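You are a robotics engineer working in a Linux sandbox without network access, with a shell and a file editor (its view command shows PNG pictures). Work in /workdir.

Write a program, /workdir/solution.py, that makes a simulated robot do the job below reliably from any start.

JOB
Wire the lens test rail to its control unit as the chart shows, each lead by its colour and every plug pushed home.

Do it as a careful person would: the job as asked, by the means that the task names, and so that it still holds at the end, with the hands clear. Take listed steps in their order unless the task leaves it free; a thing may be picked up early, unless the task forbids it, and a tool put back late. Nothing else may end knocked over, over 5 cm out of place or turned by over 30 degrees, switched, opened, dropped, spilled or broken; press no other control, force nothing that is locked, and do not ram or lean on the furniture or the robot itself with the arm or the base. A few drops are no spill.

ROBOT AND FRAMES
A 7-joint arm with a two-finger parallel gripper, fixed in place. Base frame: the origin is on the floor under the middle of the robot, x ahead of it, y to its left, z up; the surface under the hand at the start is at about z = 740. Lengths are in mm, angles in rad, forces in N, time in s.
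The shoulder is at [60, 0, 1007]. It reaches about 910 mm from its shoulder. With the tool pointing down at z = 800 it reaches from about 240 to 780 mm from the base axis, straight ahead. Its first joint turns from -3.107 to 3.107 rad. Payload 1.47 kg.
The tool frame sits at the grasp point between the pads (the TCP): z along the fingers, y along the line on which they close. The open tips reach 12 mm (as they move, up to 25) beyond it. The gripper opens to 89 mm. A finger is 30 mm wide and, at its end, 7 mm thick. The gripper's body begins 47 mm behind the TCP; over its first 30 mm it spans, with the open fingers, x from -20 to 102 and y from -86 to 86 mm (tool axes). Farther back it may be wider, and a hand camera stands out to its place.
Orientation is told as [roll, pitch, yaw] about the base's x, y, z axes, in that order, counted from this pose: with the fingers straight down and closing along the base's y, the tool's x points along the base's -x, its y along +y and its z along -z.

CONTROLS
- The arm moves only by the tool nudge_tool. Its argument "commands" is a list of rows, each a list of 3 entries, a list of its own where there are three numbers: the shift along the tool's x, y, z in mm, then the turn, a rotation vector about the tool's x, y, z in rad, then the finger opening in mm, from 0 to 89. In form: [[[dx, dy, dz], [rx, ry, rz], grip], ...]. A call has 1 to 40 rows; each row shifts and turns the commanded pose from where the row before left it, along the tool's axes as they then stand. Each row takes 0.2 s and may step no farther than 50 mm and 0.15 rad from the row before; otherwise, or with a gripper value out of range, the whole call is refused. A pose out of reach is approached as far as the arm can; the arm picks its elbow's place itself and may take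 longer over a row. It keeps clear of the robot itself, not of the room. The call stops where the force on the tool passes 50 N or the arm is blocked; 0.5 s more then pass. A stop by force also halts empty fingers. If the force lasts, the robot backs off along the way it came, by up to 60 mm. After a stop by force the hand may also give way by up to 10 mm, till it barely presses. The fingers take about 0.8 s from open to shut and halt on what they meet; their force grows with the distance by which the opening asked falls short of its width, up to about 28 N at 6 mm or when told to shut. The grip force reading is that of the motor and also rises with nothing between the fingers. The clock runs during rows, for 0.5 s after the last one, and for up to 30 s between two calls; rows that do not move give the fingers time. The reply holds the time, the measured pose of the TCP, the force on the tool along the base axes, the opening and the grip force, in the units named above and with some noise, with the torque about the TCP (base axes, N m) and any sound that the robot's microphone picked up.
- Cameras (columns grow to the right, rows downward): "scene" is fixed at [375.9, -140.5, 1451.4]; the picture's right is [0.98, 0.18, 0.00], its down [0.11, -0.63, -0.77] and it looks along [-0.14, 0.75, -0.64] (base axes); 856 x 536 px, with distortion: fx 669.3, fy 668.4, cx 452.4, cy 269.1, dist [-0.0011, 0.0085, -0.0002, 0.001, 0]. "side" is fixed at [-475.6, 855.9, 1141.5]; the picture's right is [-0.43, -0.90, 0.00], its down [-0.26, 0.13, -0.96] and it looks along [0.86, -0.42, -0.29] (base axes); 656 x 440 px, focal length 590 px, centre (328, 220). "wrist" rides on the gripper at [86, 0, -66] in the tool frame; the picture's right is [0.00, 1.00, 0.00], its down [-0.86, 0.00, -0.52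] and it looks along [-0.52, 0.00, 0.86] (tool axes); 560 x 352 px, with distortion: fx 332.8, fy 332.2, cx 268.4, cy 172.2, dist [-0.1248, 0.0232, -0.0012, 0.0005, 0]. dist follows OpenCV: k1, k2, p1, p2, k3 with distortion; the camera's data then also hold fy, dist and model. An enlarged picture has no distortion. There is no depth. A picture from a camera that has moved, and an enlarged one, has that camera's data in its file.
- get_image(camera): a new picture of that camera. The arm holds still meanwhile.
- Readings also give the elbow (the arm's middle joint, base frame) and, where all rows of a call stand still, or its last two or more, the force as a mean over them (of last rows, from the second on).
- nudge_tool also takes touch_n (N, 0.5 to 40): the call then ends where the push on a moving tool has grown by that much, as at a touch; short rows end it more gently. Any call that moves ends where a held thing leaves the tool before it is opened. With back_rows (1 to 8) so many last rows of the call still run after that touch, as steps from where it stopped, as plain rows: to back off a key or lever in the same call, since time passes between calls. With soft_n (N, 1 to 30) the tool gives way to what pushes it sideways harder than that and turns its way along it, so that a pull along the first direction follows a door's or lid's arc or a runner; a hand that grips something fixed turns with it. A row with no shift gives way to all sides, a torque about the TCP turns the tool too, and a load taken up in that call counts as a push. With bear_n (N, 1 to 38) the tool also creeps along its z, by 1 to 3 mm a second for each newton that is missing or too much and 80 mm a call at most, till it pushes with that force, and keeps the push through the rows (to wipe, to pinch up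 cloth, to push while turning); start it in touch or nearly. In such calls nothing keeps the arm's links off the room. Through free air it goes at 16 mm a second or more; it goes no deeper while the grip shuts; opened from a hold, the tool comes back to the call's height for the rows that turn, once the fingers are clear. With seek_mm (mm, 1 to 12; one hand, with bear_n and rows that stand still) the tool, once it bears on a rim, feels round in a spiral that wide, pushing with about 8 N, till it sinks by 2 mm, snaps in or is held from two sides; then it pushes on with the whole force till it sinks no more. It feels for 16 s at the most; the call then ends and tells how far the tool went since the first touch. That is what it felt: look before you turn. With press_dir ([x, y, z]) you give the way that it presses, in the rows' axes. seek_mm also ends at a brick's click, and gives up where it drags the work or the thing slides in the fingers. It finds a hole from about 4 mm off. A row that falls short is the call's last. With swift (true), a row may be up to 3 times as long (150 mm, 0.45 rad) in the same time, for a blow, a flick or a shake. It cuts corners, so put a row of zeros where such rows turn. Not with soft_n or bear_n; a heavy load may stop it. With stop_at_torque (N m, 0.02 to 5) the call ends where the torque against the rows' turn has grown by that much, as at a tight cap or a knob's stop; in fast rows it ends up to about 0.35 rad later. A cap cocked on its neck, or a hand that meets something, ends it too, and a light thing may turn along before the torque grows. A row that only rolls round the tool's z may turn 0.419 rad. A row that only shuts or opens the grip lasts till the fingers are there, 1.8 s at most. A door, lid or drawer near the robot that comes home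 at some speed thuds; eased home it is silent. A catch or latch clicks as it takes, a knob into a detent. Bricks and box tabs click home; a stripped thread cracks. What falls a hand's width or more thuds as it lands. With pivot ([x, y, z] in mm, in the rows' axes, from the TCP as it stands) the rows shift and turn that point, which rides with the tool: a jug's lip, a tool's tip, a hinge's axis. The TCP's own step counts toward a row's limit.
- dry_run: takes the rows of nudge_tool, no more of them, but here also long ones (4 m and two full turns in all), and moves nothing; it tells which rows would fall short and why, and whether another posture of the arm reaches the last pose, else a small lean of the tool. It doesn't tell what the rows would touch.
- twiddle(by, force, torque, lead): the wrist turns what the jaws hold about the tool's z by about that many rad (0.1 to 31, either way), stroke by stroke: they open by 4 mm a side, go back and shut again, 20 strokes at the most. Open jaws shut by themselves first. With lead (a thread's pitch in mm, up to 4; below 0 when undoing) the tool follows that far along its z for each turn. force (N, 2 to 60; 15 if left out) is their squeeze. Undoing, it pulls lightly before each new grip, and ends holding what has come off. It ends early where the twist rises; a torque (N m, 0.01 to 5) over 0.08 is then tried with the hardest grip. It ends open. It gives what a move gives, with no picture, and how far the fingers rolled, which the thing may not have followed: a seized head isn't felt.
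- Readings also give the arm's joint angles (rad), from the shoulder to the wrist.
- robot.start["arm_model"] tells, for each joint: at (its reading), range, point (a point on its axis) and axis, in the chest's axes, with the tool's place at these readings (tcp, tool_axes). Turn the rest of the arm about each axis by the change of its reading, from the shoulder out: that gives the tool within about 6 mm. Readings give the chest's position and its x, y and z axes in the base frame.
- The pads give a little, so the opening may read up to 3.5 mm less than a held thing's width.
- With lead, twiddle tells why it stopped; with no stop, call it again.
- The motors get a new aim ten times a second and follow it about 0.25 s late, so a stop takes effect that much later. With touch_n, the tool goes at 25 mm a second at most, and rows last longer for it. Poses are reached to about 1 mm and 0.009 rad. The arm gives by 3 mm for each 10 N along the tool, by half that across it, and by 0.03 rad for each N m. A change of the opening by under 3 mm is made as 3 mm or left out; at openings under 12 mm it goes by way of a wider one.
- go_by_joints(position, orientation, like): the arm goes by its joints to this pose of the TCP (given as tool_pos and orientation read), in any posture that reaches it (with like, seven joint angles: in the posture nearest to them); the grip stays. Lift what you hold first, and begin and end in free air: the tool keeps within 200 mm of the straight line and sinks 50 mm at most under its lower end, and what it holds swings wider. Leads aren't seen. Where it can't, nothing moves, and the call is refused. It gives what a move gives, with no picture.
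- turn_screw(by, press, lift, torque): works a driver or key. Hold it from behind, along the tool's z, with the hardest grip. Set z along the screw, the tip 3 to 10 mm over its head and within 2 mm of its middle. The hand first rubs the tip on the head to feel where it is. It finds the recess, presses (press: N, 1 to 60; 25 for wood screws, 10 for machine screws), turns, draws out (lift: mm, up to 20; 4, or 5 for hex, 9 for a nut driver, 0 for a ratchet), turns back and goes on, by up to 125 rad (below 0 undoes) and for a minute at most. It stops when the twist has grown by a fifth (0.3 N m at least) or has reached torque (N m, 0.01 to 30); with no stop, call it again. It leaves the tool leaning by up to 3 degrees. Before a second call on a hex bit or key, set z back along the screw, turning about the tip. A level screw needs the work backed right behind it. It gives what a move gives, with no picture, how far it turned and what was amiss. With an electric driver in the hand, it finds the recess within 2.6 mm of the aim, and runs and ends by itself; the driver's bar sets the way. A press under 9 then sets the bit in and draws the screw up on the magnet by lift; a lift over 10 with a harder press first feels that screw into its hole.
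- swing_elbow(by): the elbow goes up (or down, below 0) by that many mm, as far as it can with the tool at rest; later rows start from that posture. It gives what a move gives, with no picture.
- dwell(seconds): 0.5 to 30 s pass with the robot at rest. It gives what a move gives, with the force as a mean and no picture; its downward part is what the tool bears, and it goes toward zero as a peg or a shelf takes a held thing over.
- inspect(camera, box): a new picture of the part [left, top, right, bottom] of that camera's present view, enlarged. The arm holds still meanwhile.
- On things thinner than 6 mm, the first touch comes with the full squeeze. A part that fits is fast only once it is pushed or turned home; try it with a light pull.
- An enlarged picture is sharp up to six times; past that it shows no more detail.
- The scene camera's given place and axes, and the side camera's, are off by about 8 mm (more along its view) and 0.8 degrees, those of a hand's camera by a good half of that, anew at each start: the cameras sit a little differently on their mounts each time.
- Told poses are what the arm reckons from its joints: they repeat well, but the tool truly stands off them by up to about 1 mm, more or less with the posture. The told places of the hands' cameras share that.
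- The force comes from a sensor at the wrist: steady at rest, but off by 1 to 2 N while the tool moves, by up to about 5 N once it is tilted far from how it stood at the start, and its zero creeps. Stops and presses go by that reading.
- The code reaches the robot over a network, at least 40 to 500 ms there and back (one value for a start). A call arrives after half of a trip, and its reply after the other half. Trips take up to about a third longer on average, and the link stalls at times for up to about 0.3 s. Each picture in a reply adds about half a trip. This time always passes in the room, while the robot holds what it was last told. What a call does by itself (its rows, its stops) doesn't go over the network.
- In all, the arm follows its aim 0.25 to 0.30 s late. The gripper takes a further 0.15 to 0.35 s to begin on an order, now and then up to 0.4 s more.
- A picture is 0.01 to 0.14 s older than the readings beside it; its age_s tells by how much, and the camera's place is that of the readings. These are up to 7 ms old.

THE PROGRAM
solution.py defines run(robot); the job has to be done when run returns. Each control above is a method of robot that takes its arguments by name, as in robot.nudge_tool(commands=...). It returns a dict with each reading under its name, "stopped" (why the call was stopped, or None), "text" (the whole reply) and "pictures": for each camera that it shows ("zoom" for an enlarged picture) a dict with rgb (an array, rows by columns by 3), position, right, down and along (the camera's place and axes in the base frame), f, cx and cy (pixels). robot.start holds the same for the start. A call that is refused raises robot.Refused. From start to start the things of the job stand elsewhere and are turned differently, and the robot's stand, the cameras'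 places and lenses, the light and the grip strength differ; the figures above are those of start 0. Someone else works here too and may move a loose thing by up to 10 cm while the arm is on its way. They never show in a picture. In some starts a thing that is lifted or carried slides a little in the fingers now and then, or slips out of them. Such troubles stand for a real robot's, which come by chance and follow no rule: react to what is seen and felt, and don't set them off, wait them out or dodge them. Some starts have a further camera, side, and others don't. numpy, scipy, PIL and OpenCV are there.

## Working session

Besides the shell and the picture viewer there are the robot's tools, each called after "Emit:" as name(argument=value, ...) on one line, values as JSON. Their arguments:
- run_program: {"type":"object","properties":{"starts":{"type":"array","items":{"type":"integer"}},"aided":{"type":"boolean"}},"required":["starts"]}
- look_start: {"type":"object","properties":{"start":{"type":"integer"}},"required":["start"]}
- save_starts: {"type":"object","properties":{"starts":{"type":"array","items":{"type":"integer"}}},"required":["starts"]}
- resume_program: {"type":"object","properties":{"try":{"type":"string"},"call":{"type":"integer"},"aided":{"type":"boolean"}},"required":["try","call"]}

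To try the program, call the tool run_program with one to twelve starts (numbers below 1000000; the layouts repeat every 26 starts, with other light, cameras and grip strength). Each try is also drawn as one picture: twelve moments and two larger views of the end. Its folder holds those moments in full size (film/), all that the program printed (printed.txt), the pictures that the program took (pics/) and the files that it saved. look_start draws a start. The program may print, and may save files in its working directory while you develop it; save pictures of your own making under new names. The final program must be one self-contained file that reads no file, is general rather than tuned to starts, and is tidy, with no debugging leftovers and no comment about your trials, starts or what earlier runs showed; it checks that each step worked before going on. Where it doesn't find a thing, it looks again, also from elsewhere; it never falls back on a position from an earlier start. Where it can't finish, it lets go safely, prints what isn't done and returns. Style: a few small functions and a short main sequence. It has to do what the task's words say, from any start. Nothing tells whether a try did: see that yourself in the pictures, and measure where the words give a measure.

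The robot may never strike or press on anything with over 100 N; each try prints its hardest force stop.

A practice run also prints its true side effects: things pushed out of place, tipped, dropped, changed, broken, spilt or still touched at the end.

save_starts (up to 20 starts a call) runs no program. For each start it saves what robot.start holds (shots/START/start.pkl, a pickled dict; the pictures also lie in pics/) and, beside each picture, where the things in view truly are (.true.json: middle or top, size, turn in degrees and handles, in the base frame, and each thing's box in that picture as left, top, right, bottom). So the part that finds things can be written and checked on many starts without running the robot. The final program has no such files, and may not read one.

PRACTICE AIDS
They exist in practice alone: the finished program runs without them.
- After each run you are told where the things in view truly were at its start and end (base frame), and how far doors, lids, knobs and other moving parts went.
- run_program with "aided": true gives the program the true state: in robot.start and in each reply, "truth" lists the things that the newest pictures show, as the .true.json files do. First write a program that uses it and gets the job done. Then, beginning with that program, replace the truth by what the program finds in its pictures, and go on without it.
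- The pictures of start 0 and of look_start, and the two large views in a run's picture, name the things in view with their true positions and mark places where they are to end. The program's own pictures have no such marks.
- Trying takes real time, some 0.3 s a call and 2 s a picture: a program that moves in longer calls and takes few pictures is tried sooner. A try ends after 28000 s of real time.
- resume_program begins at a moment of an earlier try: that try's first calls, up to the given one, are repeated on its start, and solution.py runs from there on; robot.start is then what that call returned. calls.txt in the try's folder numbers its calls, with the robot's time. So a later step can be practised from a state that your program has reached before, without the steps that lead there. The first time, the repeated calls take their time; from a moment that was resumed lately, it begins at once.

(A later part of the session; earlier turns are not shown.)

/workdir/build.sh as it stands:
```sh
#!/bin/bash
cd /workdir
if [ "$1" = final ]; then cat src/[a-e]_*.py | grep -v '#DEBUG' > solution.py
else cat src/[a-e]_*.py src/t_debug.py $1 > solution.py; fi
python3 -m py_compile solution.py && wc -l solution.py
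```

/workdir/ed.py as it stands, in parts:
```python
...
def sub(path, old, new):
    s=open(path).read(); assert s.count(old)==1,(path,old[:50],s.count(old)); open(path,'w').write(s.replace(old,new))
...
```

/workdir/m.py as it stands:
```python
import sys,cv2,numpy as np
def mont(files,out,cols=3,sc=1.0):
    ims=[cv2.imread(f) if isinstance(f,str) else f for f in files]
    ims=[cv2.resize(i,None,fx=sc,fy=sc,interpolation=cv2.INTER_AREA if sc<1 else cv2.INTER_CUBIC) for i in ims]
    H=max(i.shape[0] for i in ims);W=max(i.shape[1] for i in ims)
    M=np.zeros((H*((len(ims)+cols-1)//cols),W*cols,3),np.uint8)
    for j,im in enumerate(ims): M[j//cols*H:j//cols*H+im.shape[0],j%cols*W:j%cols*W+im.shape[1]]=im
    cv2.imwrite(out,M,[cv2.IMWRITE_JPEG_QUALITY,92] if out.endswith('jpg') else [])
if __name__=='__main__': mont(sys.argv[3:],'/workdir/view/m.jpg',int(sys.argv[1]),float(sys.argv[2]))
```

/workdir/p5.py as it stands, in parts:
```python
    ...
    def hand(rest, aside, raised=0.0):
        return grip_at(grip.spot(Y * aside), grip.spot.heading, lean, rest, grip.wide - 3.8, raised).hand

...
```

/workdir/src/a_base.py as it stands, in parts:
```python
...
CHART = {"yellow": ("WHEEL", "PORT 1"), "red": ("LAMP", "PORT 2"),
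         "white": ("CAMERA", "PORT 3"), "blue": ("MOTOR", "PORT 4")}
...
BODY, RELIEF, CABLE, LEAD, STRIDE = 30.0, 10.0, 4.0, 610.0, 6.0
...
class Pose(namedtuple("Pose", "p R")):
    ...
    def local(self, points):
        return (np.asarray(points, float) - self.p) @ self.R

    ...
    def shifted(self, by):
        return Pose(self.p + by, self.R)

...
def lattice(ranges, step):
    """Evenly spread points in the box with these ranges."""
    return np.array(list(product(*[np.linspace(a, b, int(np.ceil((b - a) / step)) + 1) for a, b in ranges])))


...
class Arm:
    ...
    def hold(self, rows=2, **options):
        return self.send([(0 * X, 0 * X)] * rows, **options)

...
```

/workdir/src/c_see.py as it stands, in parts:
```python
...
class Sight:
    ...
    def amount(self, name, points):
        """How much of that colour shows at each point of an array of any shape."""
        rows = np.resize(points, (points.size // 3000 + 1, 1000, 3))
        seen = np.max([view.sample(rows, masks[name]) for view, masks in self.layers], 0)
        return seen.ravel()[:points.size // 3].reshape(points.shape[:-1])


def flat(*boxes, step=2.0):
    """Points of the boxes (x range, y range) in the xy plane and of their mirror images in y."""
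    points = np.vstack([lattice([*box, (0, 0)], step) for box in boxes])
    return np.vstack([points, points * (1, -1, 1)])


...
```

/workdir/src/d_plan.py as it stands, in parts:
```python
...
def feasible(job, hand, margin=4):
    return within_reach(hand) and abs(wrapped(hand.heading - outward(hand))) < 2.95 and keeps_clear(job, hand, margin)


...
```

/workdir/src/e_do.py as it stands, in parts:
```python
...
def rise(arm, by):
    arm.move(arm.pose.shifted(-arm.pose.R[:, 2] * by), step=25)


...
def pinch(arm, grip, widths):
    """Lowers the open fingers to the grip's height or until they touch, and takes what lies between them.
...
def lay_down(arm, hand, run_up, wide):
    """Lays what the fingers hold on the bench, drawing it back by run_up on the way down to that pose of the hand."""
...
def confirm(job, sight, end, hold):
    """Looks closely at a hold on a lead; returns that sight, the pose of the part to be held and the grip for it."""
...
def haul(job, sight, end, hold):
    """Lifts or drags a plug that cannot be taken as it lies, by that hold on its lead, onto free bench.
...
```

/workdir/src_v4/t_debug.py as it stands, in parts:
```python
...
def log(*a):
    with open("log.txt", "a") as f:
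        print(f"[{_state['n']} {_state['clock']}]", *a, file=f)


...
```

```bash
cd /workdir && cat src/e_*.py src/t_debug.py; cat ed.py; cat e9.py; cat mkx.py; cat lg.sh; ls runs | tail -15
```

```text
# ---------------------------------------------------------------- handling

def rise(arm, by):
    arm.move(arm.pose.shifted(-arm.pose.R[:, 2] * by), step=25)


def let_go(arm, wide):
    arm.grip(opening_for(wide) + 2)
    rise(arm, 120)


def carry(arm, goal):
    """Takes what the fingers hold to goal, but stops if the lead gets taut or is lost; tells whether it got there."""
    return arm.reading["width"] > 0.4 and arm.move(goal, step=20, touch_n=TUG)


def close_on(arm, wide, widths):
    """Shuts the fingers on something whose width must be within widths."""
    width = arm.grip(0)
    log("width", width) #DEBUG
    if not widths[0] <= width <= widths[1]:
        let_go(arm, wide)
        raise Trouble("the fingers did not take what they should")


def pinch(arm, grip, widths):
    """Lowers the open fingers to the grip's height or until they touch, and takes what lies between them.
    A rolled hand gets deeper once its fingers are half shut."""
    arm.opening, down = opening_for(grip.wide), grip.hand.R[:, 2]
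    arm.move(grip.hand.shifted(-down * 90))
    arm.move(grip.hand.shifted(-down * 24))
    if arm.move(grip.hand.shifted(-down * 6), step=5, touch_n=5):
        arm.move(grip.hand.shifted(down * (1 if grip.raised else 3)), step=1, touch_n=3.5)
    log("touched", round(arm.pose.p[2] - grip.hand.p[2], 2), grip.raised) #DEBUG
    if arm.pose.p[2] > grip.hand.p[2] + (1 if grip.raised else 2.3):
        rise(arm, 120)
        raise Trouble("the fingers came down on something")
    rolled = abs(grip.hand.R[2, 1]) > 0.15
    if rolled:
        arm.grip(2 * grip.wide + 0.7)
        arm.move(arm.pose.shifted(down * 4), step=0.7, touch_n=3.5)
    arm.send([(-Z * ((0.1 if rolled or grip.raised else 0.9) + 0.3 * abs(arm.force[2])), 0 * X), (0 * X, 0 * X)])
    log("lowest", round(arm.pose.p[2] - grip.hand.p[2], 2), "roll", grip.hand.R[2, 1].round(2), arm.force) #DEBUG
    close_on(arm, grip.wide, widths)


def lift(job, back):
    """Lifts what the fingers hold off the bench, first drawing it by back from under whatever lies on its front."""
    arm = job.arm
    if back.any() and keeps_clear(job, arm.pose.shifted(back), 2):
        carry(arm, arm.pose.shifted(back + Z * 6))
    return carry(arm, arm.pose.shifted(-arm.pose.R[:, 2] * 70))


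def lay_down(arm, hand, run_up, wide):
    """Lays what the fingers hold on the bench, drawing it back by run_up on the way down to that pose of the hand."""
    if carry(arm, hand.shifted(Z * (arm.pose.p[2] - hand.p[2]) + run_up)):
        carry(arm, hand.shifted(Z * 20))
    if arm.reading["width"] > 0.4:
        arm.move(arm.pose.shifted(Z * (hand.p[2] + 3 - arm.pose.p[2])), step=5, touch_n=4)
    let_go(arm, wide)


def confirm(job, sight, end, hold):
    """Looks closely at a hold on a lead; returns that sight, the pose of the part to be held and the grip for it."""
    hand = lead_grip(job, sight, end.colour, hold).hand
    log("haul", end.colour, hold.back, hold.crowded, job.rig.local(hold.part.p).round(), hand.R[2, :2].round(2)) #DEBUG
    job.tried.append(hand.p)
    close = look_down(job.arm, hold.part.p, hand.heading)
    if hold.back <= BODY:
        plug, clear = fit_plug(close, end.colour, end.line[2:4].mean(0))
        part = level(plug(-X * hold.back), plug.heading)
    else:
        part, clear = fit_cable(close, end.colour, hold.part)
    grip = lead_grip(job, close, end.colour, hold._replace(part=part))
    if clear < 0.5 or not grip:
        raise Trouble(f"the {end.colour} lead does not lie free where it was seen")
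    return close, part, grip


def haul(job, sight, end, hold):
    """Lifts or drags a plug that cannot be taken as it lies, by that hold on its lead, onto free bench.
    Returns the end as it should then lie."""
    arm, back, (close, part, grip) = job.arm, hold.back, confirm(job, sight, end, hold)
    covered = back > BODY or not front_is_free(close, end.colour, Pose(part(X * back), part.R), back)
    height = np.clip(min(back, LEAD - back) + 25, 75, 260)
    for name in job.filled.keys() & CHART[end.colour]:
        span = np.linalg.norm(part.p - socket_pose(job.rig, name).p)
        height = min(height, np.sqrt(max((LEAD - back - 80) ** 2 - span ** 2, 75 ** 2)))
    drag = np.clip(back - height - 30, 0, 120)
    lying = part if back <= BODY else level(part.p, bearing(end.line[0] - part.p))
    hand, plug = free_place(job, sight, end.colour, level(lying(-X * drag), lying.heading), back - drag, grip.hand)
    pinch(arm, grip, (2 * grip.wide - 3 if back <= BODY else 0.5, 2 * grip.wide + 1.5))
    if lift(job, -part.R[:, 0] * 25 * covered) and height > 80:
        carry(arm, arm.pose.shifted(Z * (height - 75)))
    lay_down(arm, hand, plug.R[:, 0] * np.clip(back - 60, 0, height) * (drag == 0), grip.wide)
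    return end._replace(plug=plug)


def pull_free(job, sight, end, hold, index):
    """Draws a cable that is caught under the rig at that index straight out from there, slowly and along the bench.
    The fingers stand across the pull, so that the cable does not slide through them."""
    arm, (_, part, grip), length = job.arm, confirm(job, sight, end, hold), index * STRIDE - hold.back
    way = level(end.line[index] + Z * (TIP + 15), job.rig.heading + np.pi)
    axes = hand_axes(job.rig.heading + np.copysign(np.pi / 2, wrapped(grip.hand.heading - job.rig.heading)))
    slack, taut = (Pose(way(X * np.clip(length + more, 85, 210)), axes) for more in (-25, 100))
    pinch(arm, grip, (0.5, 2 * grip.wide + 1.5))
    rise(arm, 15)
    carry(arm, slack)
    if length < 170:
        arm.move(taut, step=1.5, touch_n=WRENCH)
    log("pulled", length, job.rig.local(arm.pose.p).round(), arm.force, arm.reading["width"]) #DEBUG
    arm.move(arm.pose.shifted(-way.R[:, 0] * 10 - Z * 10), step=10)
    let_go(arm, grip.wide)


def pick_plug(job, end):
    """Looks closely at the plug, takes it and lifts it; returns its pose in the tool's frame."""
    arm, colour, middle = job.arm, end.colour, end.plug(-X * BODY / 2)
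    place = plug_grip(job, end).hand.p
    close = look_down(arm, middle, end.plug.heading)
    near = [plug for plug in find_plugs(close, job.rig, colour) if np.linalg.norm(plug(-X * BODY / 2) - middle) < 25]
    end = end._replace(plug=near[0] if near else None)
    log("close", colour, end.socket, *[(job.rig.local(plug.p).round(1), np.degrees(wrapped(plug.heading - job.rig.heading)).round(1).item()) for plug in near]) #DEBUG
    grip = ready_grip(job, close, end)
    job.tried.extend([place] * (2 if near and not grip else 1))
    if not grip:
        raise Trouble(f"the {colour} plug does not lie free where it was expected")
    pinch(arm, grip, (2 * grip.wide - 1.5, 2 * grip.wide + 1))
    lean = np.arcsin(end.plug.R[:, 0] @ grip.hand.R[:, 2])
    held = Pose(arm.pose.local(end.plug.p) * (1, 0, 1), hand_axes(0, lean).T)
    lift(job, -end.plug.R[:, 0] * 30 * (not front_is_free(close, colour, end.plug, GRIP_BACK)))
    return held


def push_home(arm, socket, held, pin, pushes=PUSHES):
    """Feels the held plug into the socket, pushes it ever harder until it snaps home, and eases off again.
    The arm gives sideways under the push, so the hand is steered to keep the force along the socket's axis."""
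    def push(force, aside=0 * X, rock=0.0, **options):
        axes = arm.pose.R.T
        turns = [axes @ socket.R[:, 1] * rock * part for part in [-0.25] * 4 + [0.25] * 7 + [-0.25] * 3 if rock]
        arm.send([(axes @ aside / 4, 0 * X)] * 4 + [(0 * X, turn) for turn in turns] + [(0 * X, 0 * X)] * 6,
                 bear_n=force, press_dir=(axes @ socket.R[:, 0]).tolist(), pivot=held(X * pin).tolist(), **options)
        log("push", force, socket.local(arm.pose(held.p)).round(1), ((arm.force - zero) @ socket.R).round(1), arm.sounds) #DEBUG
        return socket.local(arm.pose(held.p))[0] + pin

    arm.sounds, zero, steered = "", arm.force, 0 * X
    if push(7) > 2.8 or push(8, seek_mm=4) > 2.8:
        for force, rock in pushes:
            aside = socket.R @ (0.8 * (arm.force - zero) @ socket.R * (0, 1, 1) + Z * (not rock))
            steered = steered + aside
            if push(force, aside, rock) > pin + 6 or "snap" in arm.sounds:
                break
    push(1.5, -steered)
    return "snap" in arm.sounds


def check_socket(job, colour, name):
    """How far the plug stands out from a socket that should hold it; one that does not counts as empty again."""
    gap = socket_gap(job.arm, job.rig, colour, name)
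    if gap is None:
        job.filled.pop(name, None)
        raise Trouble(f"the {colour} plug is not in {name}")
    return gap


def plug_in(job, sight, end):
    """Takes the plug and pushes it home in its socket, or else lays it down in front of that."""
    arm, (wide, _, pin), socket = job.arm, PLUGS[end.colour], socket_pose(job.rig, end.socket)
    seated = socket.times(Pose(0 * X, turned(X * insertion_roll(job.rig, end.colour, end.socket))))
    inward, waiting = socket.R[:, 0], level(job.rig((-120, SOCKETS[end.socket][0], 0)), socket.heading)
    spare, _ = free_place(job, sight, end.colour, waiting, GRIP_BACK, waiting)
    taken = pick_plug(job, end)
    stage = seated.times(taken.inverse).shifted(Z * 30 - inward * 65)
    for _ in range(2):
        held = carry(arm, stage) and look_in_hand(arm, end.colour, taken)
        home = held and seated.times(held.inverse)
        if not home or not keeps_clear(job, home, 1.5):
            break
        if all(arm.move(home.shifted(-inward * (pin + gap)), step=15) for gap in (14, 7, 4)):
            if push_home(arm, socket, held, pin):
                let_go(arm, wide)
                break
            arm.move(arm.pose.shifted(-inward * (pin + 20)), step=4)
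    if not arm.opening:
        lay_down(arm, spare, 0 * X, wide)
    job.filled[end.socket] = min(check_socket(job, end.colour, end.socket) + HOME_CREEP, HOME_GAP)


def press_again(job, colour, name, gap):
    """Takes a plug that stands out of its socket by gap, and pushes it home."""
    arm, (wide, _, pin), socket = job.arm, PLUGS[colour], socket_pose(job.rig, name)
    axes = hand_axes(job.rig.heading, LEAN, insertion_roll(job.rig, colour, name))
    hand = Pose(socket(-X * (gap + GRIP_BACK + 1)) - axes[:, 2] * (TIP - 8), axes)
    arm.opening = opening_for(wide) + 4
    arm.move(hand.shifted(-axes[:, 2] * 40))
    if not arm.move(hand, step=5, touch_n=4):
        rise(arm, 60)
        raise Trouble(f"the fingers came down on something at {name}")
    close_on(arm, wide, (2 * wide - 1.5, 2 * wide + 1))
    held = arm.pose.inverse.times(socket.shifted(-socket.R[:, 0] * gap))
    push_home(arm, socket, held, pin, PUSHES if gap > 2.5 else PUSHES[:2])
    let_go(arm, wide)
    job.filled[name] = min(check_socket(job, colour, name) + HOME_CREEP, 2.5)


# ---------------------------------------------------------------- the job

def find_ends(job):
    """A sight of the bench and the loose ends in it; looks from elsewhere where it sees none."""
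    for y, search in ((65, loose_ends), (250, loose_ends), (-120, loose_ends), (65, hidden_ends)):
        sight = survey(job.arm, job.rig, y)
        ends = search(job, sight)
        if ends:
            return sight, in_best_order(job, sight, ends)
    raise Trouble("no loose plug seen")


def next_step(job):
    """Frees a plug that lies where the hand cannot get at it, before more leads hem it in. Else puts in the first plug
    that lies ready or can be freed by a hold near it; else frees one by any hold."""
    sight, ends = find_ends(job)
    log("ends", *[f"{e.colour[0]}>{e.socket}{job.rig.local(e.line[0])[:2].round()}{'RH'[g.raised > 0] if (g := ready_grip(job, sight, e)) else 'C' * bool(e.plug and not plug_grip(job, e))}" for e in ends]) #DEBUG
    for end in ends:
        index = caught_at(job, sight, end)
        if hold := first_hold(job, sight, end, [(nearer, False) for nearer in range(index - 10, 7, -1)]):
            return pull_free(job, sight, end, hold, index)
    for end in ends:
        if end.plug and not plug_grip(job, end) and (hold := best_hold(job, sight, end)):
            return haul(job, sight, end, hold)
    for end in ends:
        if ready_grip(job, sight, end):
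            return plug_in(job, sight, end)
        if (hold := best_hold(job, sight, end)) and effort(*hold[1:]) < 100:
            return plug_in(job, sight, haul(job, sight, end, hold))
    holds = [(end, hold) for end in ends + hidden_ends(job, sight) if (hold := best_hold(job, sight, end))]
    if not holds:
        job.tried.clear()
        raise Trouble("no free place to take hold of a loose lead")
    return haul(job, sight, *min(holds, key=lambda option: effort(*option[1][1:])))


def all_home(job):
    """Looks at every socket again and presses in the plugs that have crept out; tells whether none had."""
    home = True
    for colour, names in CHART.items():
        for name in names:
            gap = check_socket(job, colour, name)
            if gap > job.filled[name]:
                print(name, round(job.filled[name], 1), round(gap, 1)) #DEBUG
                press_again(job, colour, name, gap)
                home = False
    return home


def run(robot):
    robot = Logged(robot) #DEBUG
    arm = Arm(robot)
    try:
        job = Job(arm, find_rig(arm), {}, deque(maxlen=10))
    except Trouble as trouble:
        return print("Nothing is wired:", trouble)
    keep("rig", (job.rig.p, job.rig.R, arm.mount_error)) #DEBUG
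    for _ in range(36):
        if _state["bad"] >= 9: break #DEBUG
        try:
            if len(job.filled) < len(SOCKETS):
                next_step(job)
            elif all_home(job):
                return print("All four leads are wired and every plug is home.")
        except Trouble as trouble:
            print("Trying again:", trouble)
            log("TROUBLE", trouble); _state["bad"] += 1 #DEBUG
    print("Not done:", ", ".join(name for name in SOCKETS if name not in job.filled) or "a plug may not be home")


import pickle as _pickle #DEBUG
_state = {"n": 0, "clock": 0, "bad": 0}


def log(*a):
    with open("log.txt", "a") as f:
        print(f"[{_state['n']} {_state['clock']}]", *a, file=f)


def keep(name, thing):
    _pickle.dump(thing, open(name + ".pkl", "wb"))


class Logged:
    def __init__(self, robot):
        self.r, self.start, self.Refused = robot, robot.start, robot.Refused
        np.set_printoptions(suppress=True, linewidth=200)

    def __getattr__(self, name):
        def call(**k):
            _state["n"] += 1
            opts = {a: (len(b) if a == "commands" else np.round(b, 2).tolist() if not isinstance(b, str) else b) for a, b in k.items()}
            try:
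                r = getattr(self.r, name)(**k)
            except self.Refused as e:
                log("   .", name, opts, "REFUSED", e)
                raise
            _state["clock"] = r.get("clock", _state["clock"])
            if name == "inspect":
                keep(f"pic{_state['n']:03d}", r["pictures"]["zoom"])
                log("   .", name, opts["box"])
            else:
                log("   .", name[:5], opts, *[r.get(x) for x in ("tool_pos", "joint angles", "contact_force", "width", "stopped", "heard")])
            return r
        return call
import re
A,B,C,D,E='src/a_base.py','src/b_rig.py','src/c_see.py','src/d_plan.py','src/e_do.py'
def sub(path, old, new):
    s=open(path).read(); assert s.count(old)==1,(path,old[:50],s.count(old)); open(path,'w').write(s.replace(old,new))
def fn(path, name, new):
    s=open(path).read(); a=s.index(f'\ndef {name}(')+1; rest=s[a:]; m=re.search(r'\n\n\n|\Z',rest)
    open(path,'w').write(s[:a]+new.strip('\n')+(rest[m.start():] or '\n'))
def run(robot):
    arm, rig = resumed(robot)
    job = Job(arm, rig, {}, deque(maxlen=10))
    for _ in range(4):
        try: next_step(job)
        except Trouble as t: log("TROUBLE", t)
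    find_ends(job); log("ends")
import sys,pickle,numpy as np
p,R,e=pickle.load(open(f'runs/{sys.argv[1]}/rig.pkl','rb'))
print(f'''
def resumed(robot):
    robot = Logged(robot)
    robot.start = dict(robot.start, pictures=robot.get_image(camera="wrist")["pictures"])
    arm = Arm(robot)
    arm.mount_error = np.array({e.tolist()})
    rig = Pose(np.array({p.tolist()}), np.array({R.tolist()}))
    keep("rig", (rig.p, rig.R, arm.mount_error))
    return arm, rig
''')
print(open(sys.argv[2]).read())
#!/bin/bash
grep -v "  cand\|\] fit\|\] rough" runs/$1/log.txt | grep -v "   \. .*None None$\|   \. inspect\|   \. .*snap$" | grep -v "   \. .*touch_n': \(3.5\|5\|3\|4\)}" | sed -E "s/\[[-0-9., ]{40,}\] //; s/; the commanded pose.*//; s/ +/ /g; s/^\[([0-9]+) [0-9.]+\]/\1/; s/\. nudge \{'commands': [0-9]+, //; s/the force on the tool changed by as much as was asked/touch/; s/\[ /[/g; s/\. /,/g; s/\.\]/]/g" | cut -c1-${2:-170}
028_start102
028_start103
028_start107
028_start95
028_start96
028_start97
028_start98
028_start99
029_start96
030_start96
031_start96
032_start96
033_start64
034_start64
035_start64
```

```bash
cd /workdir && ./lg.sh 035_start64 220 | tail -40; ls runs/035_start64; cat pk.py
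```

```text
5 ends r>LAMP[-63,163]R w>PORT 3[-150,46]R y>PORT 1[-15,86]C b>MOTOR[-159,155]R w>CAMERA[-198,53]R r>PORT 2[-109,152]R b>PORT 4[-203,135]H y>WHEEL[-63,82]R
5 haul yellow 66.0 False [-58,17,2] [0.1 -0.1]
12 touched 0.01 0.0
13 lowest 0.91 roll -0.1 [0.2 0.1 0.4]
14 width 3.3
16 pulled 276.0 [-200,-186,41] [-0.1 0.3 0,] 3.3
23 ends r>LAMP[-62,162]R w>PORT 3[-150,46]R y>PORT 1[-15,86]C b>MOTOR[-159,155]R w>CAMERA[-198,53]R r>PORT 2[-109,152]R b>PORT 4[-203,136]H y>WHEEL[-191,-121]H
23 haul yellow 282.0 False [-28,-233,2] [0,0]
30 touched 0.0 0.0
31 lowest 1.1 roll 0.0 [0,-0.1 0.3]
32 width 2.9
34 'touch_n': 7.0} [559.1, -4.1, 783.2] [0.8, 0.3, -0.1] 2.4 stopped in row 5: touch
37 pulled 60.0 [-152,-187,42] [0.5 0.1 0,] 1.5
44 ends r>LAMP[-63,162]R w>PORT 3[-150,46]R y>PORT 1[-12,85]C b>MOTOR[-159,154]R w>CAMERA[-198,52]R r>PORT 2[-110,152]R b>PORT 4[-203,135]H y>WHEEL[-187,-122]H
44 haul yellow 270.0 False [-51,-176,2] [0.1 0.1]
47 free place [-75,90,6] 81.0 35.0
51 touched -0.09 0.0
52 lowest 0.81 roll 0.1 [0.4 0.1 0.1]
53 width 0.4
55 TROUBLE the fingers did not take what they should
59 ends r>LAMP[-63,163]R w>PORT 3[-150,46]R y>PORT 1[-12,85]C b>MOTOR[-159,155]R w>CAMERA[-198,53]R r>PORT 2[-110,152]R b>PORT 4[-203,135]H y>WHEEL[-188,-121]H
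59 haul yellow 288.0 False [-62,-189,2] [0,0]
62 free place [-105,60,6] 102.0 25.0
66 touched 0.0 0.0
67 lowest 1.1 roll 0.0 [0.1 0,0.1]
68 width 3.3
77 ,go_by {'position': [412.61, 279.5, 1141.53], 'orientation': [0.0, 0.3, 3.14], 'like': [0.72, 0.3, 0.0, 1.8, 0.0, 1.1, 0.72]} [413.3, 278.4, 1140.8] [0.4, -0.1, 0.2] 17.2 None thud
80 ends
calls.txt
film
film.png
log.txt
pic004.pkl
pic005.pkl
pic008.pkl
pic022.pkl
pic023.pkl
pic026.pkl
pic043.pkl
pic044.pkl
pic047.pkl
pic058.pkl
pic059.pkl
pic062.pkl
pic079.pkl
pic080.pkl
pics
printed.txt
rig.pkl
solution.py
import sys,pickle,cv2
from m import mont
run=sys.argv[1]; cols=int(sys.argv[2]); sc=float(sys.argv[3])
ims=[]
for n in sys.argv[4:]:
    im=pickle.load(open(f'runs/{run}/pic{int(n):03d}.pkl','rb'))['rgb'][...,::-1].copy()
    cv2.putText(im,n,(8,40),0,1.3,(255,0,255),3); ims.append(im)
print([i.shape for i in ims][:3])
mont(ims,'view/m.jpg',cols,sc)
```

```bash
cd /workdir && python3 pk.py 035_start64 2 0.6 5 4 23 22 44 43 59 58 80 79
```

```text
[(350, 560, 3), (350, 560, 3), (350, 560, 3)]
```

View /workdir/view/m.jpg

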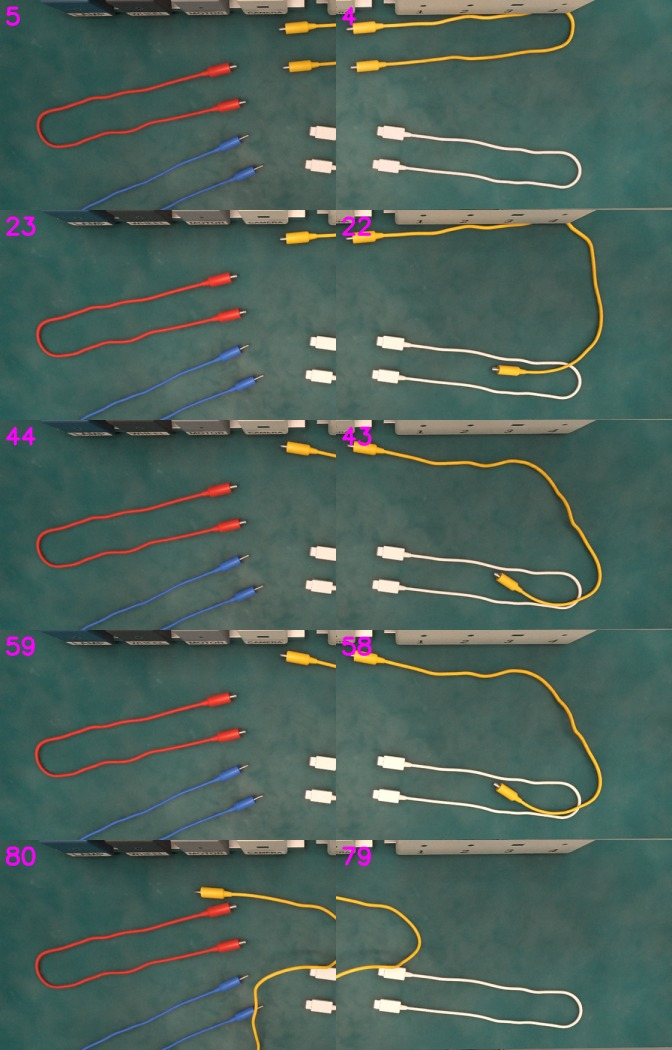

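```bash
cd /workdir && for r in $(ls runs | grep -E "^0(1[5-9]|2[0-8])_"); do [ -f runs/$r/log.txt ] && grep -h "\] haul" runs/$r/log.txt | awk -v r=$r '{ if ($5+0>60) print r, $0}'; done | cut -c1-120 | tail -60; grep -n "" runs/035_start64/log.txt | sed -n '/haul yellow 288/,$p' | grep -v cand | cut -c1-220 | sed -E "s/\[[-0-9., ]{40,}\] //" | head -30
```

```text
019_start11 [60 110.2] haul red 138.0 [-61. 200.   2.]
019_start3 [193 366.9] haul white 84.0 [-226.  -18.    2.]
019_start3 [242 468.4] haul blue 132.0 [-196.   84.    2.]
019_start3 [292 554.0] haul blue 72.0 [-72.  63.   2.]
019_start3 [307 578.9] haul blue 318.0 [-157.    1.    2.]
019_start3 [326 611.2] haul blue 72.0 [-58.  31.   2.]
019_start4 [39 59.0] haul yellow 276.0 [ -53. -222.    2.]
019_start4 [324 679.7] haul yellow 246.0 [-229.  195.    2.]
019_start9 [46 67.3] haul yellow 84.0 [-61. -40.   2.]
021_start11 [253 553.6] haul yellow 174.0 [ -74. -207.    2.]
022_start54 [244 470.2] haul yellow 90.0 [-119. -167.    2.]
022_start57 [284 515.5] haul red 114.0 [-189.  185.    2.]
022_start58 [261 568.5] haul red 84.0 [-99. 313.   2.]
022_start59 [265 543.9] haul white 66.0 [-218.    0.    2.]
022_start59 [311 641.7] haul yellow 144.0 [-110.    2.    2.]
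023_start85 [294 596.5] haul blue 72.0 [ -94. -148.    2.]
023_start85 [301 606.9] haul blue 84.0 [-101. -138.    2.]
023_start85 [327 650.7] haul blue 102.0 [-111. -127.    2.]
023_start85 [391 791.0] haul yellow 192.0 [-215.  -56.    2.]
028_start107 [235 440.5] haul white 96.0 False [-220.  -21.    2.] [0. 0.]
028_start96 [59 87.8] haul red 420.0 False [-97. 319.   2.] [0. 0.]
028_start98 [39 65.7] haul red 330.0 False [-65. 354.   2.] [0.1 0. ]
028_start98 [273 553.7] haul blue 108.0 False [-220.  189.    2.] [0. 0.]
028_start99 [173 292.1] haul blue 78.0 False [-178.  117.    2.] [0. 0.]
028_start99 [302 522.3] haul red 84.0 False [-115.  249.    2.] [0. 0.]
136:[59 145.6] haul yellow 288.0 False [ -62. -189.    2.] [0. 0.]
137:[60 152.5]    . go_by {'position': [583.24, 70.22, 931.78], 'orientation': [0.0, 0.25, 0.74], 'like': [0.16, 0.3, 0.0, 1.8, 0.0, 1.1, 2.57]} [583.2, 70.8, 931.8] [0
138:[61 153.5]    . nudge {'commands': 1} [583.3, 70.9, 931.7] [0.3, 0.1, 0.3] 17.2 None None
139:[62 153.5]    . inspect [203, 7, 332, 134]
140:[62 153.5] free place [-105.   60.    6.] 102.0 25.0
141:[63 156.0]    . nudge {'commands': 4} [532.7, 25.7, 855.2] [0.1, 0.1, 0.2] 14.3 None None
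142:[64 157.3]    . nudge {'commands': 3} [532.8, 25.6, 788.8] [0.2, 0.1, 0.2] 14.3 None None
143:[65 159.1]    . nudge {'commands': 5, 'touch_n': 5} [533.8, 26.0, 771.9] [0.0, 0.0, 0.3] 14.3 None None
144:[66 161.5]    . nudge {'commands': 11, 'touch_n': 3.5} [533.8, 24.9, 765.3] [0.1, -0.1, 0.5] 14.3 stopped in row 9: the force on the tool changed by as much as was ask
145:[66 161.5] touched 0.0 0.0
146:[67 162.7]    . nudge {'commands': 2} [533.9, 24.8, 766.4] [0.1, 0.0, 0.1] 14.3 None None
147:[67 162.7] lowest 1.1 roll 0.0 [0.1 0.  0.1]
148:[68 164.0]    . nudge {'commands': 1} [533.9, 24.8, 766.3] [0.1, 0.1, 0.2] 3.3 None None
149:[68 164.0] width 3.3
150:[69 166.0]    . nudge {'commands': 3, 'touch_n': 7.0} [514.1, 9.0, 772.4] [0.2, 0.2, 0.0] 3.3 None None
151:[70 169.8]    . nudge {'commands': 5, 'touch_n': 7.0} [514.1, 9.8, 842.4] [0.2, 0.0, 0.1] 3.3 None None
152:[71 178.2]    . nudge {'commands': 11, 'touch_n': 7.0} [514.4, 9.1, 1027.6] [0.2, 0.2, -0.1] 3.3 None None
153:[72 187.3]    . nudge {'commands': 12, 'touch_n': 7.0} [503.5, 215.9, 1028.2] [0.2, 0.0, 0.0] 3.3 None None
154:[73 201.7]    . nudge {'commands': 18, 'touch_n': 7.0} [552.0, -7.2, 784.2] [0.2, 0.1, 0.3] 3.3 None None
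155:[74 203.4]    . nudge {'commands': 5, 'touch_n': 4} [551.9, -7.3, 768.4] [0.1, 0.1, 0.4] 3.3 None None
156:[75 204.8]    . nudge {'commands': 1} [551.9, -7.3, 768.4] [0.0, 0.1, 0.4] 17.2 None None
157:[76 206.7]    . nudge {'commands': 6} [552.4, -7.2, 888.7] [0.1, 0.0, 0.0] 17.2 None None
158:[77 209.8]    . go_by {'position': [412.61, 279.5, 1141.53], 'orientation': [0.0, 0.3, 3.14], 'like': [0.72, 0.3, 0.0, 1.8, 0.0, 1.1, 0.72]} [413.3, 278.4, 1140.8] [0.
159:[78 210.7]    . nudge {'commands': 1} [413.1, 278.5, 1141.0] [0.1, -0.2, 0.2] 17.2 None None
160:[79 210.7]    . inspect [233, 4, 534, 190]
161:[80 210.7]    . inspect [0, 4, 298, 190]
170:[80 210.7] ends
```

```bash
cd /workdir && cp -r src src_v5 && python3 - <<'EOF'
from ed import *
sub(E, '''def pull_free(job, sight, end, hold, index):''', '''def drag_out(job, sight, end, hold):
    """Drags a lead by a hold far from its plug, until it runs straight from there and away from the rig."""
    _, part, grip = confirm(job, sight, end, hold)
    places = job.rig(lattice([(-170, -130), (-300, 450), (CABLE / 2, CABLE / 2)], 10))
    bare = sight.amount("bench", places[:, None] + flat(((-24, 24), (2, 24)), step=4)).mean(1)
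    pulled = np.linalg.norm(places - end.line[0], axis=1) - hold.back
    cost = 3 * abs(pulled - 30) + np.linalg.norm(places - part.p, axis=1) - 300 * bare
    goals = (grip.hand.shifted(place - part.p) for place in places[np.argsort(cost)])
    goal = next((goal for goal in goals if feasible(job, goal, 10)), grip.hand)
    log("drag to", job.rig.local(goal.p).round()) #DEBUG
    pinch(job.arm, grip, (0.5, 2 * grip.wide + 1.5))
    rise(job.arm, 30)
    lay_down(job.arm, goal, 0 * X, grip.wide)


def bring_out(job, sight, end, hold):
    """A lead that is in no socket is not lifted by its middle: that could tip a plug over the bench's edge."""
    wired = job.filled.keys() & CHART[end.colour]
    (haul if wired or hold.back < 130 else drag_out)(job, sight, end, hold)


def pull_free(job, sight, end, hold, index):''')
sub(E, '''            return haul(job, sight, end, hold)
    for end in ends:
        if ready_grip''', '''            return bring_out(job, sight, end, hold)
    for end in ends:
        if ready_grip''')
sub(E, '''    return haul(job, sight, *min(''', '''    return bring_out(job, sight, *min(''')
sub(E, '''    """Frees a plug that lies where the hand cannot get at it, before more leads hem it in. Else puts in the first plug
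    that lies ready or can be freed by a hold near it; else frees one by any hold."""''',
'''    """Frees a cable that is caught under the rig or a plug that lies too near it, before more leads hem them in.
    Else puts in the first plug that lies ready or can be freed by a hold near it; else frees one by any hold."""''')
sub(E, "for _ in range(36):", "for _ in range(50):")
EOF
./build.sh
```

```text
1235 solution.py
```

Emit:
run_program(starts=[116,122,124,125,129,110])

```text
start 116: the program ran to its end; ended at 754 s after 371 calls; force stops 0; side effects: none; picture: runs/036_start116/film.png
truly, at the start (base frame, mm): yellow lead middle [568.0, 128.0, 743.0]; yellow plug middle [532.0, 281.0, 746.0], turned 5.0 degrees; yellow plug middle [581.0, 285.0, 746.0], turned 4.0 degrees; red lead middle [472.0, 539.0, 742.0]; red plug middle [482.0, 381.0, 746.0], turned -168.0 degrees; red plug middle [529.0, 391.0, 746.0], turned -168.0 degrees; white lead middle [397.0, 94.0, 742.0]; white plug middle [395.0, 252.0, 745.0], turned -8.0 degrees; white plug middle [442.0, 245.0, 745.0], turned -8.0 degrees; blue lead middle [347.0, 517.0, 740.0]; blue plug middle [386.0, 362.0, 746.0], turned -156.0 degrees; blue plug middle [430.0, 381.0, 746.0], turned -156.0 degrees
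truly, at the end (base frame, mm): yellow lead middle [463.0, 292.0, 764.0]; yellow plug middle [580.0, 473.0, 788.0], turned -90.0 degrees; yellow plug middle [580.0, 214.0, 788.0], turned -90.0 degrees; red lead middle [469.0, 350.0, 762.0]; red plug middle [580.0, 158.0, 788.0], turned -90.0 degrees; red plug middle [580.0, 547.0, 788.0], turned -90.0 degrees; white lead middle [441.0, 211.0, 758.0]; white plug middle [579.0, 324.0, 788.0], turned -88.0 degrees; white plug middle [579.0, 102.0, 788.0], turned -90.0 degrees; blue lead middle [458.0, 226.0, 763.0]; blue plug middle [582.0, 46.0, 788.0], turned -90.0 degrees; blue plug middle [582.0, 399.0, 788.0], turned -90.0 degrees
All four leads are wired and every plug is home.

start 122: the program ran to its end; ended at 710 s after 364 calls; force stops 0; side effects: none; picture: runs/036_start122/film.png
truly, at the start (base frame, mm): yellow lead middle [466.0, 43.0, 742.0]; yellow plug middle [468.0, 201.0, 746.0], turned -10.0 degrees; yellow plug middle [516.0, 192.0, 746.0], turned -10.0 degrees; red lead middle [474.0, 514.0, 743.0]; red plug middle [477.0, 356.0, 746.0], turned -170.0 degrees; red plug middle [525.0, 365.0, 746.0], turned -170.0 degrees; white lead middle [341.0, 70.0, 742.0]; white plug middle [339.0, 227.0, 745.0], turned -8.0 degrees; white plug middle [387.0, 221.0, 745.0], turned -8.0 degrees; blue lead middle [388.0, 500.0, 743.0]; blue plug middle [311.0, 359.0, 746.0], turned 159.0 degrees; blue plug middle [356.0, 344.0, 746.0], turned 160.0 degrees
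truly, at the end (base frame, mm): yellow lead middle [393.0, 331.0, 762.0]; yellow plug middle [530.0, 473.0, 788.0], turned -90.0 degrees; yellow plug middle [530.0, 214.0, 788.0], turned -90.0 degrees; red lead middle [437.0, 354.0, 765.0]; red plug middle [529.0, 158.0, 787.0], turned -90.0 degrees; red plug middle [530.0, 547.0, 788.0], turned -89.0 degrees; white lead middle [386.0, 215.0, 759.0]; white plug middle [529.0, 324.0, 788.0], turned -89.0 degrees; white plug middle [529.0, 102.0, 788.0], turned -91.0 degrees; blue lead middle [415.0, 238.0, 765.0]; blue plug middle [532.0, 46.0, 788.0], turned -91.0 degrees; blue plug middle [532.0, 399.0, 788.0], turned -90.0 degrees
Trying again: the yellow lead does not lie free where it was seen
All four leads are wired and every plug is home.

start 124: the program ran to its end; ended at 560 s after 311 calls; force stops 0; side effects: none; picture: runs/036_start124/film.png
truly, at the start (base frame, mm): yellow lead middle [464.0, 219.0, 742.0]; yellow plug middle [397.0, 362.0, 746.0], turned 16.0 degrees; yellow plug middle [443.0, 375.0, 746.0], turned 16.0 degrees; red lead middle [210.0, 641.0, 742.0]; red plug middle [305.0, 515.0, 746.0], turned -134.0 degrees; red plug middle [338.0, 550.0, 746.0], turned -134.0 degrees; white lead middle [350.0, 193.0, 739.0]; white plug middle [266.0, 327.0, 745.0], turned 23.0 degrees; white plug middle [310.0, 346.0, 745.0], turned 23.0 degrees; blue lead middle [79.0, 515.0, 742.0]; blue plug middle [229.0, 460.0, 746.0], turned -101.0 degrees; blue plug middle [239.0, 507.0, 746.0], turned -101.0 degrees
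truly, at the end (base frame, mm): yellow lead middle [209.0, 484.0, 760.0]; yellow plug middle [217.0, 673.0, 787.0], turned -45.0 degrees; yellow plug middle [400.0, 490.0, 788.0], turned -45.0 degrees; red lead middle [247.0, 561.0, 768.0]; red plug middle [439.0, 451.0, 788.0], turned 135.0 degrees; red plug middle [165.0, 726.0, 788.0], turned -44.0 degrees; white lead middle [305.0, 383.0, 759.0]; white plug middle [321.0, 569.0, 787.0], turned -45.0 degrees; white plug middle [479.0, 411.0, 787.0], turned -44.0 degrees; blue lead middle [299.0, 483.0, 774.0]; blue plug middle [520.0, 374.0, 788.0], turned -46.0 degrees; blue plug middle [270.0, 623.0, 788.0], turned -45.0 degrees
All four leads are wired and every plug is home.

start 125: the program ran to its end; ended at 619 s after 357 calls; force stops 0; side effects: none; picture: runs/036_start125/film.png
truly, at the start (base frame, mm): yellow lead middle [485.0, -22.0, 742.0]; yellow plug middle [455.0, 133.0, 746.0], turned 2.0 degrees; yellow plug middle [503.0, 135.0, 746.0], turned 2.0 degrees; red lead middle [438.0, 510.0, 742.0]; red plug middle [466.0, 355.0, 746.0], turned -161.0 degrees; red plug middle [511.0, 370.0, 746.0], turned -161.0 degrees; white lead middle [360.0, -45.0, 742.0]; white plug middle [319.0, 107.0, 745.0], turned 6.0 degrees; white plug middle [367.0, 112.0, 745.0], turned 6.0 degrees; blue lead middle [352.0, 375.0, 742.0]; blue plug middle [314.0, 220.0, 746.0], turned 175.0 degrees; blue plug middle [361.0, 215.0, 746.0], turned 175.0 degrees
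truly, at the end (base frame, mm): yellow lead middle [456.0, 277.0, 758.0]; yellow plug middle [530.0, 423.0, 787.0], turned -90.0 degrees; yellow plug middle [530.0, 164.0, 788.0], turned -90.0 degrees; red lead middle [421.0, 298.0, 763.0]; red plug middle [530.0, 108.0, 788.0], turned -91.0 degrees; red plug middle [530.0, 497.0, 788.0], turned -90.0 degrees; white lead middle [387.0, 157.0, 759.0]; white plug middle [530.0, 275.0, 788.0], turned -90.0 degrees; white plug middle [529.0, 52.0, 788.0], turned -90.0 degrees; blue lead middle [408.0, 179.0, 765.0]; blue plug middle [532.0, -4.0, 787.0], turned 89.0 degrees; blue plug middle [532.0, 349.0, 788.0], turned -90.0 degrees
Trying again: the fingers came down on something
All four leads are wired and every plug is home.

start 129: the program ran to its end; ended at 602 s after 317 calls; force stops 0; side effects: none; picture: runs/036_start129/film.png
truly, at the start (base frame, mm): yellow lead middle [472.0, 106.0, 743.0]; yellow plug middle [343.0, 200.0, 747.0], turned 38.0 degrees; yellow plug middle [398.0, 250.0, 746.0], turned 37.0 degrees; red lead middle [106.0, 628.0, 742.0]; red plug middle [182.0, 490.0, 746.0], turned -143.0 degrees; red plug middle [220.0, 519.0, 746.0], turned -143.0 degrees; white lead middle [345.0, 200.0, 742.0]; white plug middle [203.0, 270.0, 745.0], turned 54.0 degrees; white plug middle [231.0, 309.0, 745.0], turned 54.0 degrees; blue lead middle [74.0, 499.0, 742.0]; blue plug middle [164.0, 398.0, 746.0], turned -161.0 degrees; blue plug middle [209.0, 413.0, 746.0], turned -162.0 degrees
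truly, at the end (base frame, mm): yellow lead middle [239.0, 358.0, 762.0]; yellow plug middle [181.0, 567.0, 788.0], turned -44.0 degrees; yellow plug middle [365.0, 385.0, 788.0], turned -45.0 degrees; red lead middle [203.0, 461.0, 764.0]; red plug middle [129.0, 620.0, 788.0], turned -45.0 degrees; red plug middle [404.0, 345.0, 788.0], turned -46.0 degrees; white lead middle [268.0, 283.0, 758.0]; white plug middle [286.0, 463.0, 788.0], turned -45.0 degrees; white plug middle [444.0, 305.0, 788.0], turned -45.0 degrees; blue lead middle [272.0, 302.0, 760.0]; blue plug middle [485.0, 267.0, 788.0], turned -45.0 degrees; blue plug middle [235.0, 517.0, 788.0], turned -45.0 degrees
Trying again: the red lead does not lie free where it was seen
All four leads are wired and every plug is home.

start 110: the program ran to its end; ended at 625 s after 294 calls; force stops 0; side effects: none; picture: runs/036_start110/film.png
truly, at the start (base frame, mm): yellow lead middle [502.0, 19.0, 742.0]; yellow plug middle [500.0, 175.0, 746.0], turned -5.0 degrees; yellow plug middle [548.0, 171.0, 746.0], turned -9.0 degrees; red lead middle [514.0, 428.0, 743.0]; red plug middle [493.0, 278.0, 746.0], turned 178.0 degrees; red plug middle [540.0, 266.0, 746.0], turned 179.0 degrees; white lead middle [420.0, 63.0, 742.0]; white plug middle [383.0, 217.0, 745.0], turned 11.0 degrees; white plug middle [431.0, 220.0, 745.0], turned 7.0 degrees; blue lead middle [479.0, 482.0, 743.0]; blue plug middle [382.0, 355.0, 746.0], turned 151.0 degrees; blue plug middle [424.0, 332.0, 746.0], turned 154.0 degrees
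truly, at the end (base frame, mm): yellow lead middle [451.0, 262.0, 760.0]; yellow plug middle [580.0, 423.0, 788.0], turned -90.0 degrees; yellow plug middle [580.0, 164.0, 787.0], turned -90.0 degrees; red lead middle [513.0, 308.0, 769.0]; red plug middle [580.0, 108.0, 788.0], turned -91.0 degrees; red plug middle [580.0, 497.0, 788.0], turned -90.0 degrees; white lead middle [436.0, 164.0, 758.0]; white plug middle [579.0, 275.0, 788.0], turned -90.0 degrees; white plug middle [579.0, 52.0, 787.0], turned -90.0 degrees; blue lead middle [470.0, 192.0, 767.0]; blue plug middle [582.0, -4.0, 788.0], turned -90.0 degrees; blue plug middle [582.0, 349.0, 788.0], turned -90.0 degrees
All four leads are wired and every plug is home.
```

```bash
cd /workdir; for s in 116 122 124 125 129 110; do echo == $s; grep -h "\] haul\|drag to\|pulled\|TROUBLE" runs/036_start$s/log.txt | cut -c1-110; grep -h "\] gap" runs/036_start$s/log.txt | tail -8 | awk '{printf "%s ", $NF}'; echo; grep -c "thud" runs/036_start$s/log.txt; done
```

```text
== 116
[25 36.0] haul yellow 54.0 False [-58.  29.   2.] [ 0.1 -0.1]
[36 70.0] pulled 288.0 [-199. -186.   42.] [ 0.1  0.1 -0.1] 5.6
[43 79.5] haul yellow 282.0 False [ -26. -234.    2.] [0. 0.]
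[56 117.8] pulled 60.0 [-152. -188.   43.] [ 0.2 -0.1  0. ] 2.4
[63 125.8] haul yellow 264.0 False [ -51. -170.    2.] [ 0.  -0.1]
[66 133.1] drag to [-132. -178.   27.]
[82 160.2] haul yellow 18.0 False [-27.  38.   2.] [ 0.   -0.48]
[275 559.6] haul blue 30.0 False [-216.  162.    2.] [0. 0.]
-0.2 -0.4 -0.7 0.1 0.2 0.6 -0.4 0.1 
0
== 122
[25 33.5] haul red 18.0 False [-21. 152.   2.] [ 0.   -0.48]
[46 70.9] haul yellow 18.0 False [-30. -26.   2.] [ 0.   -0.48]
[182 340.7] haul red 18.0 False [-70. 144.   2.] [0. 0.]
[288 573.0] haul yellow 96.0 False [-93. -88.   2.] [0. 0.]
[291 578.7] TROUBLE the yellow lead does not lie free where it was seen
[295 583.6] haul yellow 132.0 False [-138. -123.    2.] [0. 0.]
0.3 0.1 0.5 0.6 0.6 0.5 0.5 0.2 
0
== 124
[25 35.3] haul red 18.0 True [-16.  88.   2.] [0.   0.56]
[161 288.1] haul yellow 48.0 False [-137. -103.    2.] [0. 0.]
-0.3 -0.0 -0.5 -0.4 0.2 0.4 -0.3 -0.3 
0
== 125
[25 32.0] haul red 18.0 False [-34. 211.   2.] [0.   0.34]
[46 70.3] haul yellow 18.0 False [-42. -30.   2.] [0.   0.34]
[151 261.9] haul blue 12.0 False [-185.   52.    2.] [0. 0.]
[158 273.9] TROUBLE the fingers came down on something
[162 277.2] haul blue 84.0 False [-177.  123.    2.] [0. 0.]
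[264 460.7] haul red 78.0 False [-112.  243.    2.] [0. 0.]
-0.0 -0.2 -0.2 -0.1 0.1 0.5 -0.1 -0.5 
0
== 129
[25 38.6] haul red 18.0 False [-21. 202.   2.] [ 0.   -0.48]
[217 418.0] haul red 18.0 False [-83. 194.   2.] [0. 0.]
[220 424.3] TROUBLE the red lead does not lie free where it was seen
[252 490.6] haul red 66.0 False [-118.  226.    2.] [0. 0.]
-0.1 0.1 -0.3 -0.0 0.2 0.6 -0.0 -0.0 
0
== 110
[25 41.3] haul yellow 18.0 False [-47.   5.   2.] [ 0.  -0.3]
-0.1 -0.0 -0.0 0.2 0.2 0.6 -0.1 0.1 
0
```

View /workdir/runs/036_start116/film.png

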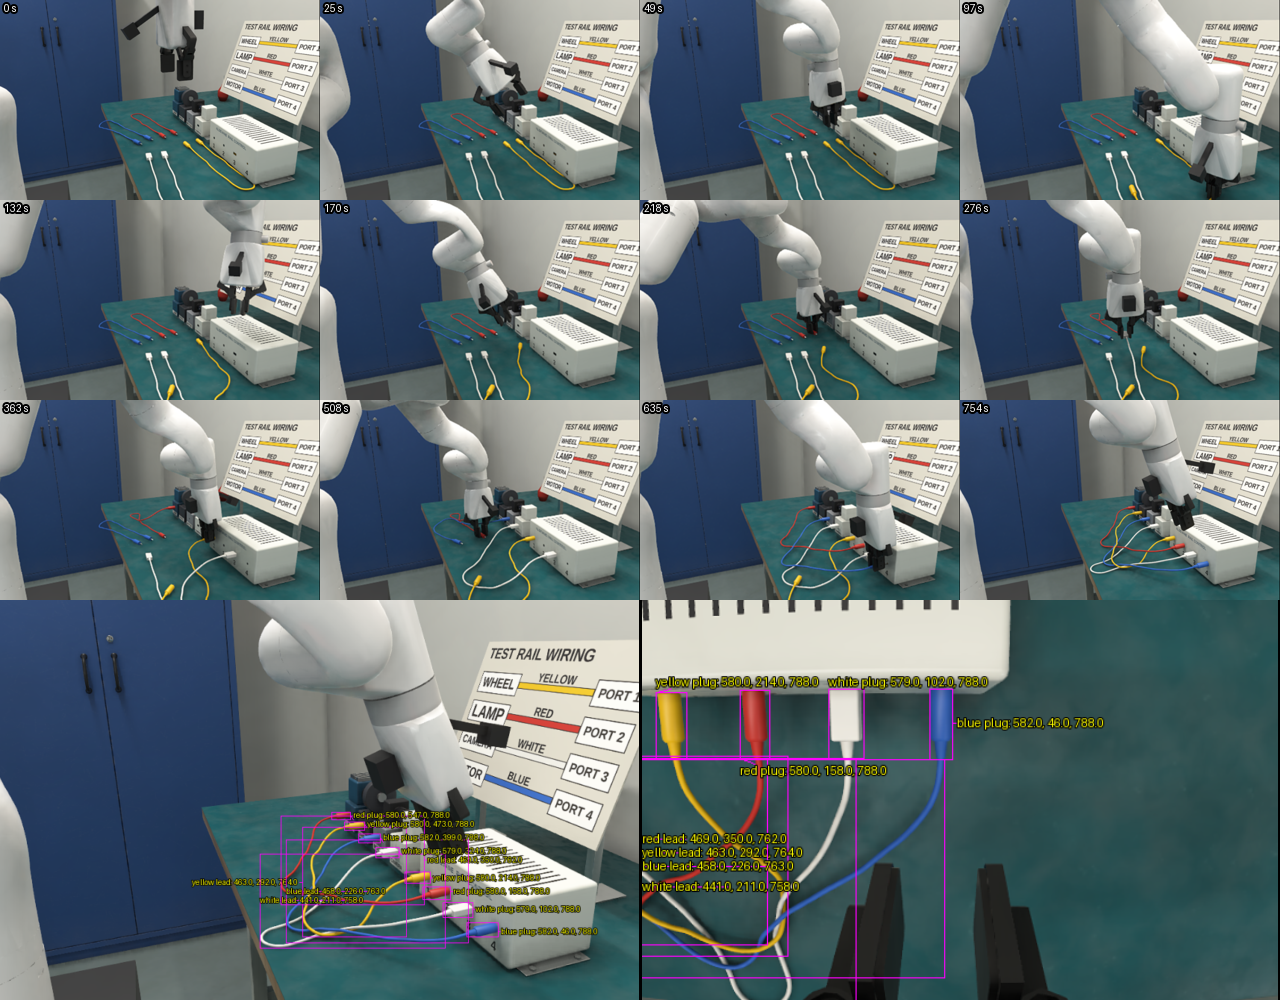

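```bash
cd /workdir && ./build.sh final && awk 'length>120{print FILENAME": "FNR": "length}' solution.py; grep -n "log(\|keep(\|DEBUG\|_state\|pickle\|open(" solution.py; python3 -m pyflakes solution.py 2>&1 | head; python3 - <<'EOF'
import ast,re
s=open('/workdir/solution.py').read(); t=ast.parse(s)
names=[]
for n in t.body:
    if isinstance(n,(ast.FunctionDef,ast.ClassDef)): names.append(n.name)
    if isinstance(n,ast.ClassDef): names+= [m.name for m in n.body if isinstance(m,ast.FunctionDef)]
    if isinstance(n,ast.Assign):
        for x in ast.walk(n.targets[0]):
            if isinstance(x,ast.Name): names.append(x.id)
print([n for n in names if len(re.findall(r'\b'+n+r'\b',s))<2])
fs=[(n.end_lineno-n.lineno+1,n.name) for n in ast.walk(t) if isinstance(n,ast.FunctionDef)]
print(len(fs),sorted(fs)[::-1][:10])
# unused args/locals
for f in ast.walk(t):
    if isinstance(f,ast.FunctionDef):
        loads={x.id for x in ast.walk(f) if isinstance(x,ast.Name) and isinstance(x.ctx,ast.Load)}
        st={x.id for x in ast.walk(f) if isinstance(x,ast.Name) and isinstance(x.ctx,ast.Store)}|{a.arg for a in f.args.args}
        u=st-loads-{'_','self'}
        if u: print(f.name,u)
EOF
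```

```text
1178 solution.py
solution.py: 288: 121
solution.py: 793: 121
291:    colours = np.log(np.vstack([np.tile(colour, (len(p), 1)) for p, colour in parts]))
293:    image = np.log(cv2.GaussianBlur(view.rgb.astype(np.float32), (0, 0), 1.5) + 8) - 4
329:    grey = np.log(view.sample(points).mean(2) + 10)
442:    light = np.log(cv2.GaussianBlur(view.rgb.astype(np.float32), (0, 0), 0.6) + 4)
python3.13: No module named pyflakes
['__call__', 'run']
119 [(30, 'rough_rig'), (25, 'lead_grip'), (25, 'in_best_order'), (24, 'free_place'), (24, 'fit_held_plug'), (21, 'plug_in'), (21, 'next_step'), (21, 'fit_rig'), (19, 'push_home'), (18, 'socket_spots')]
pull_free {'part'}
```

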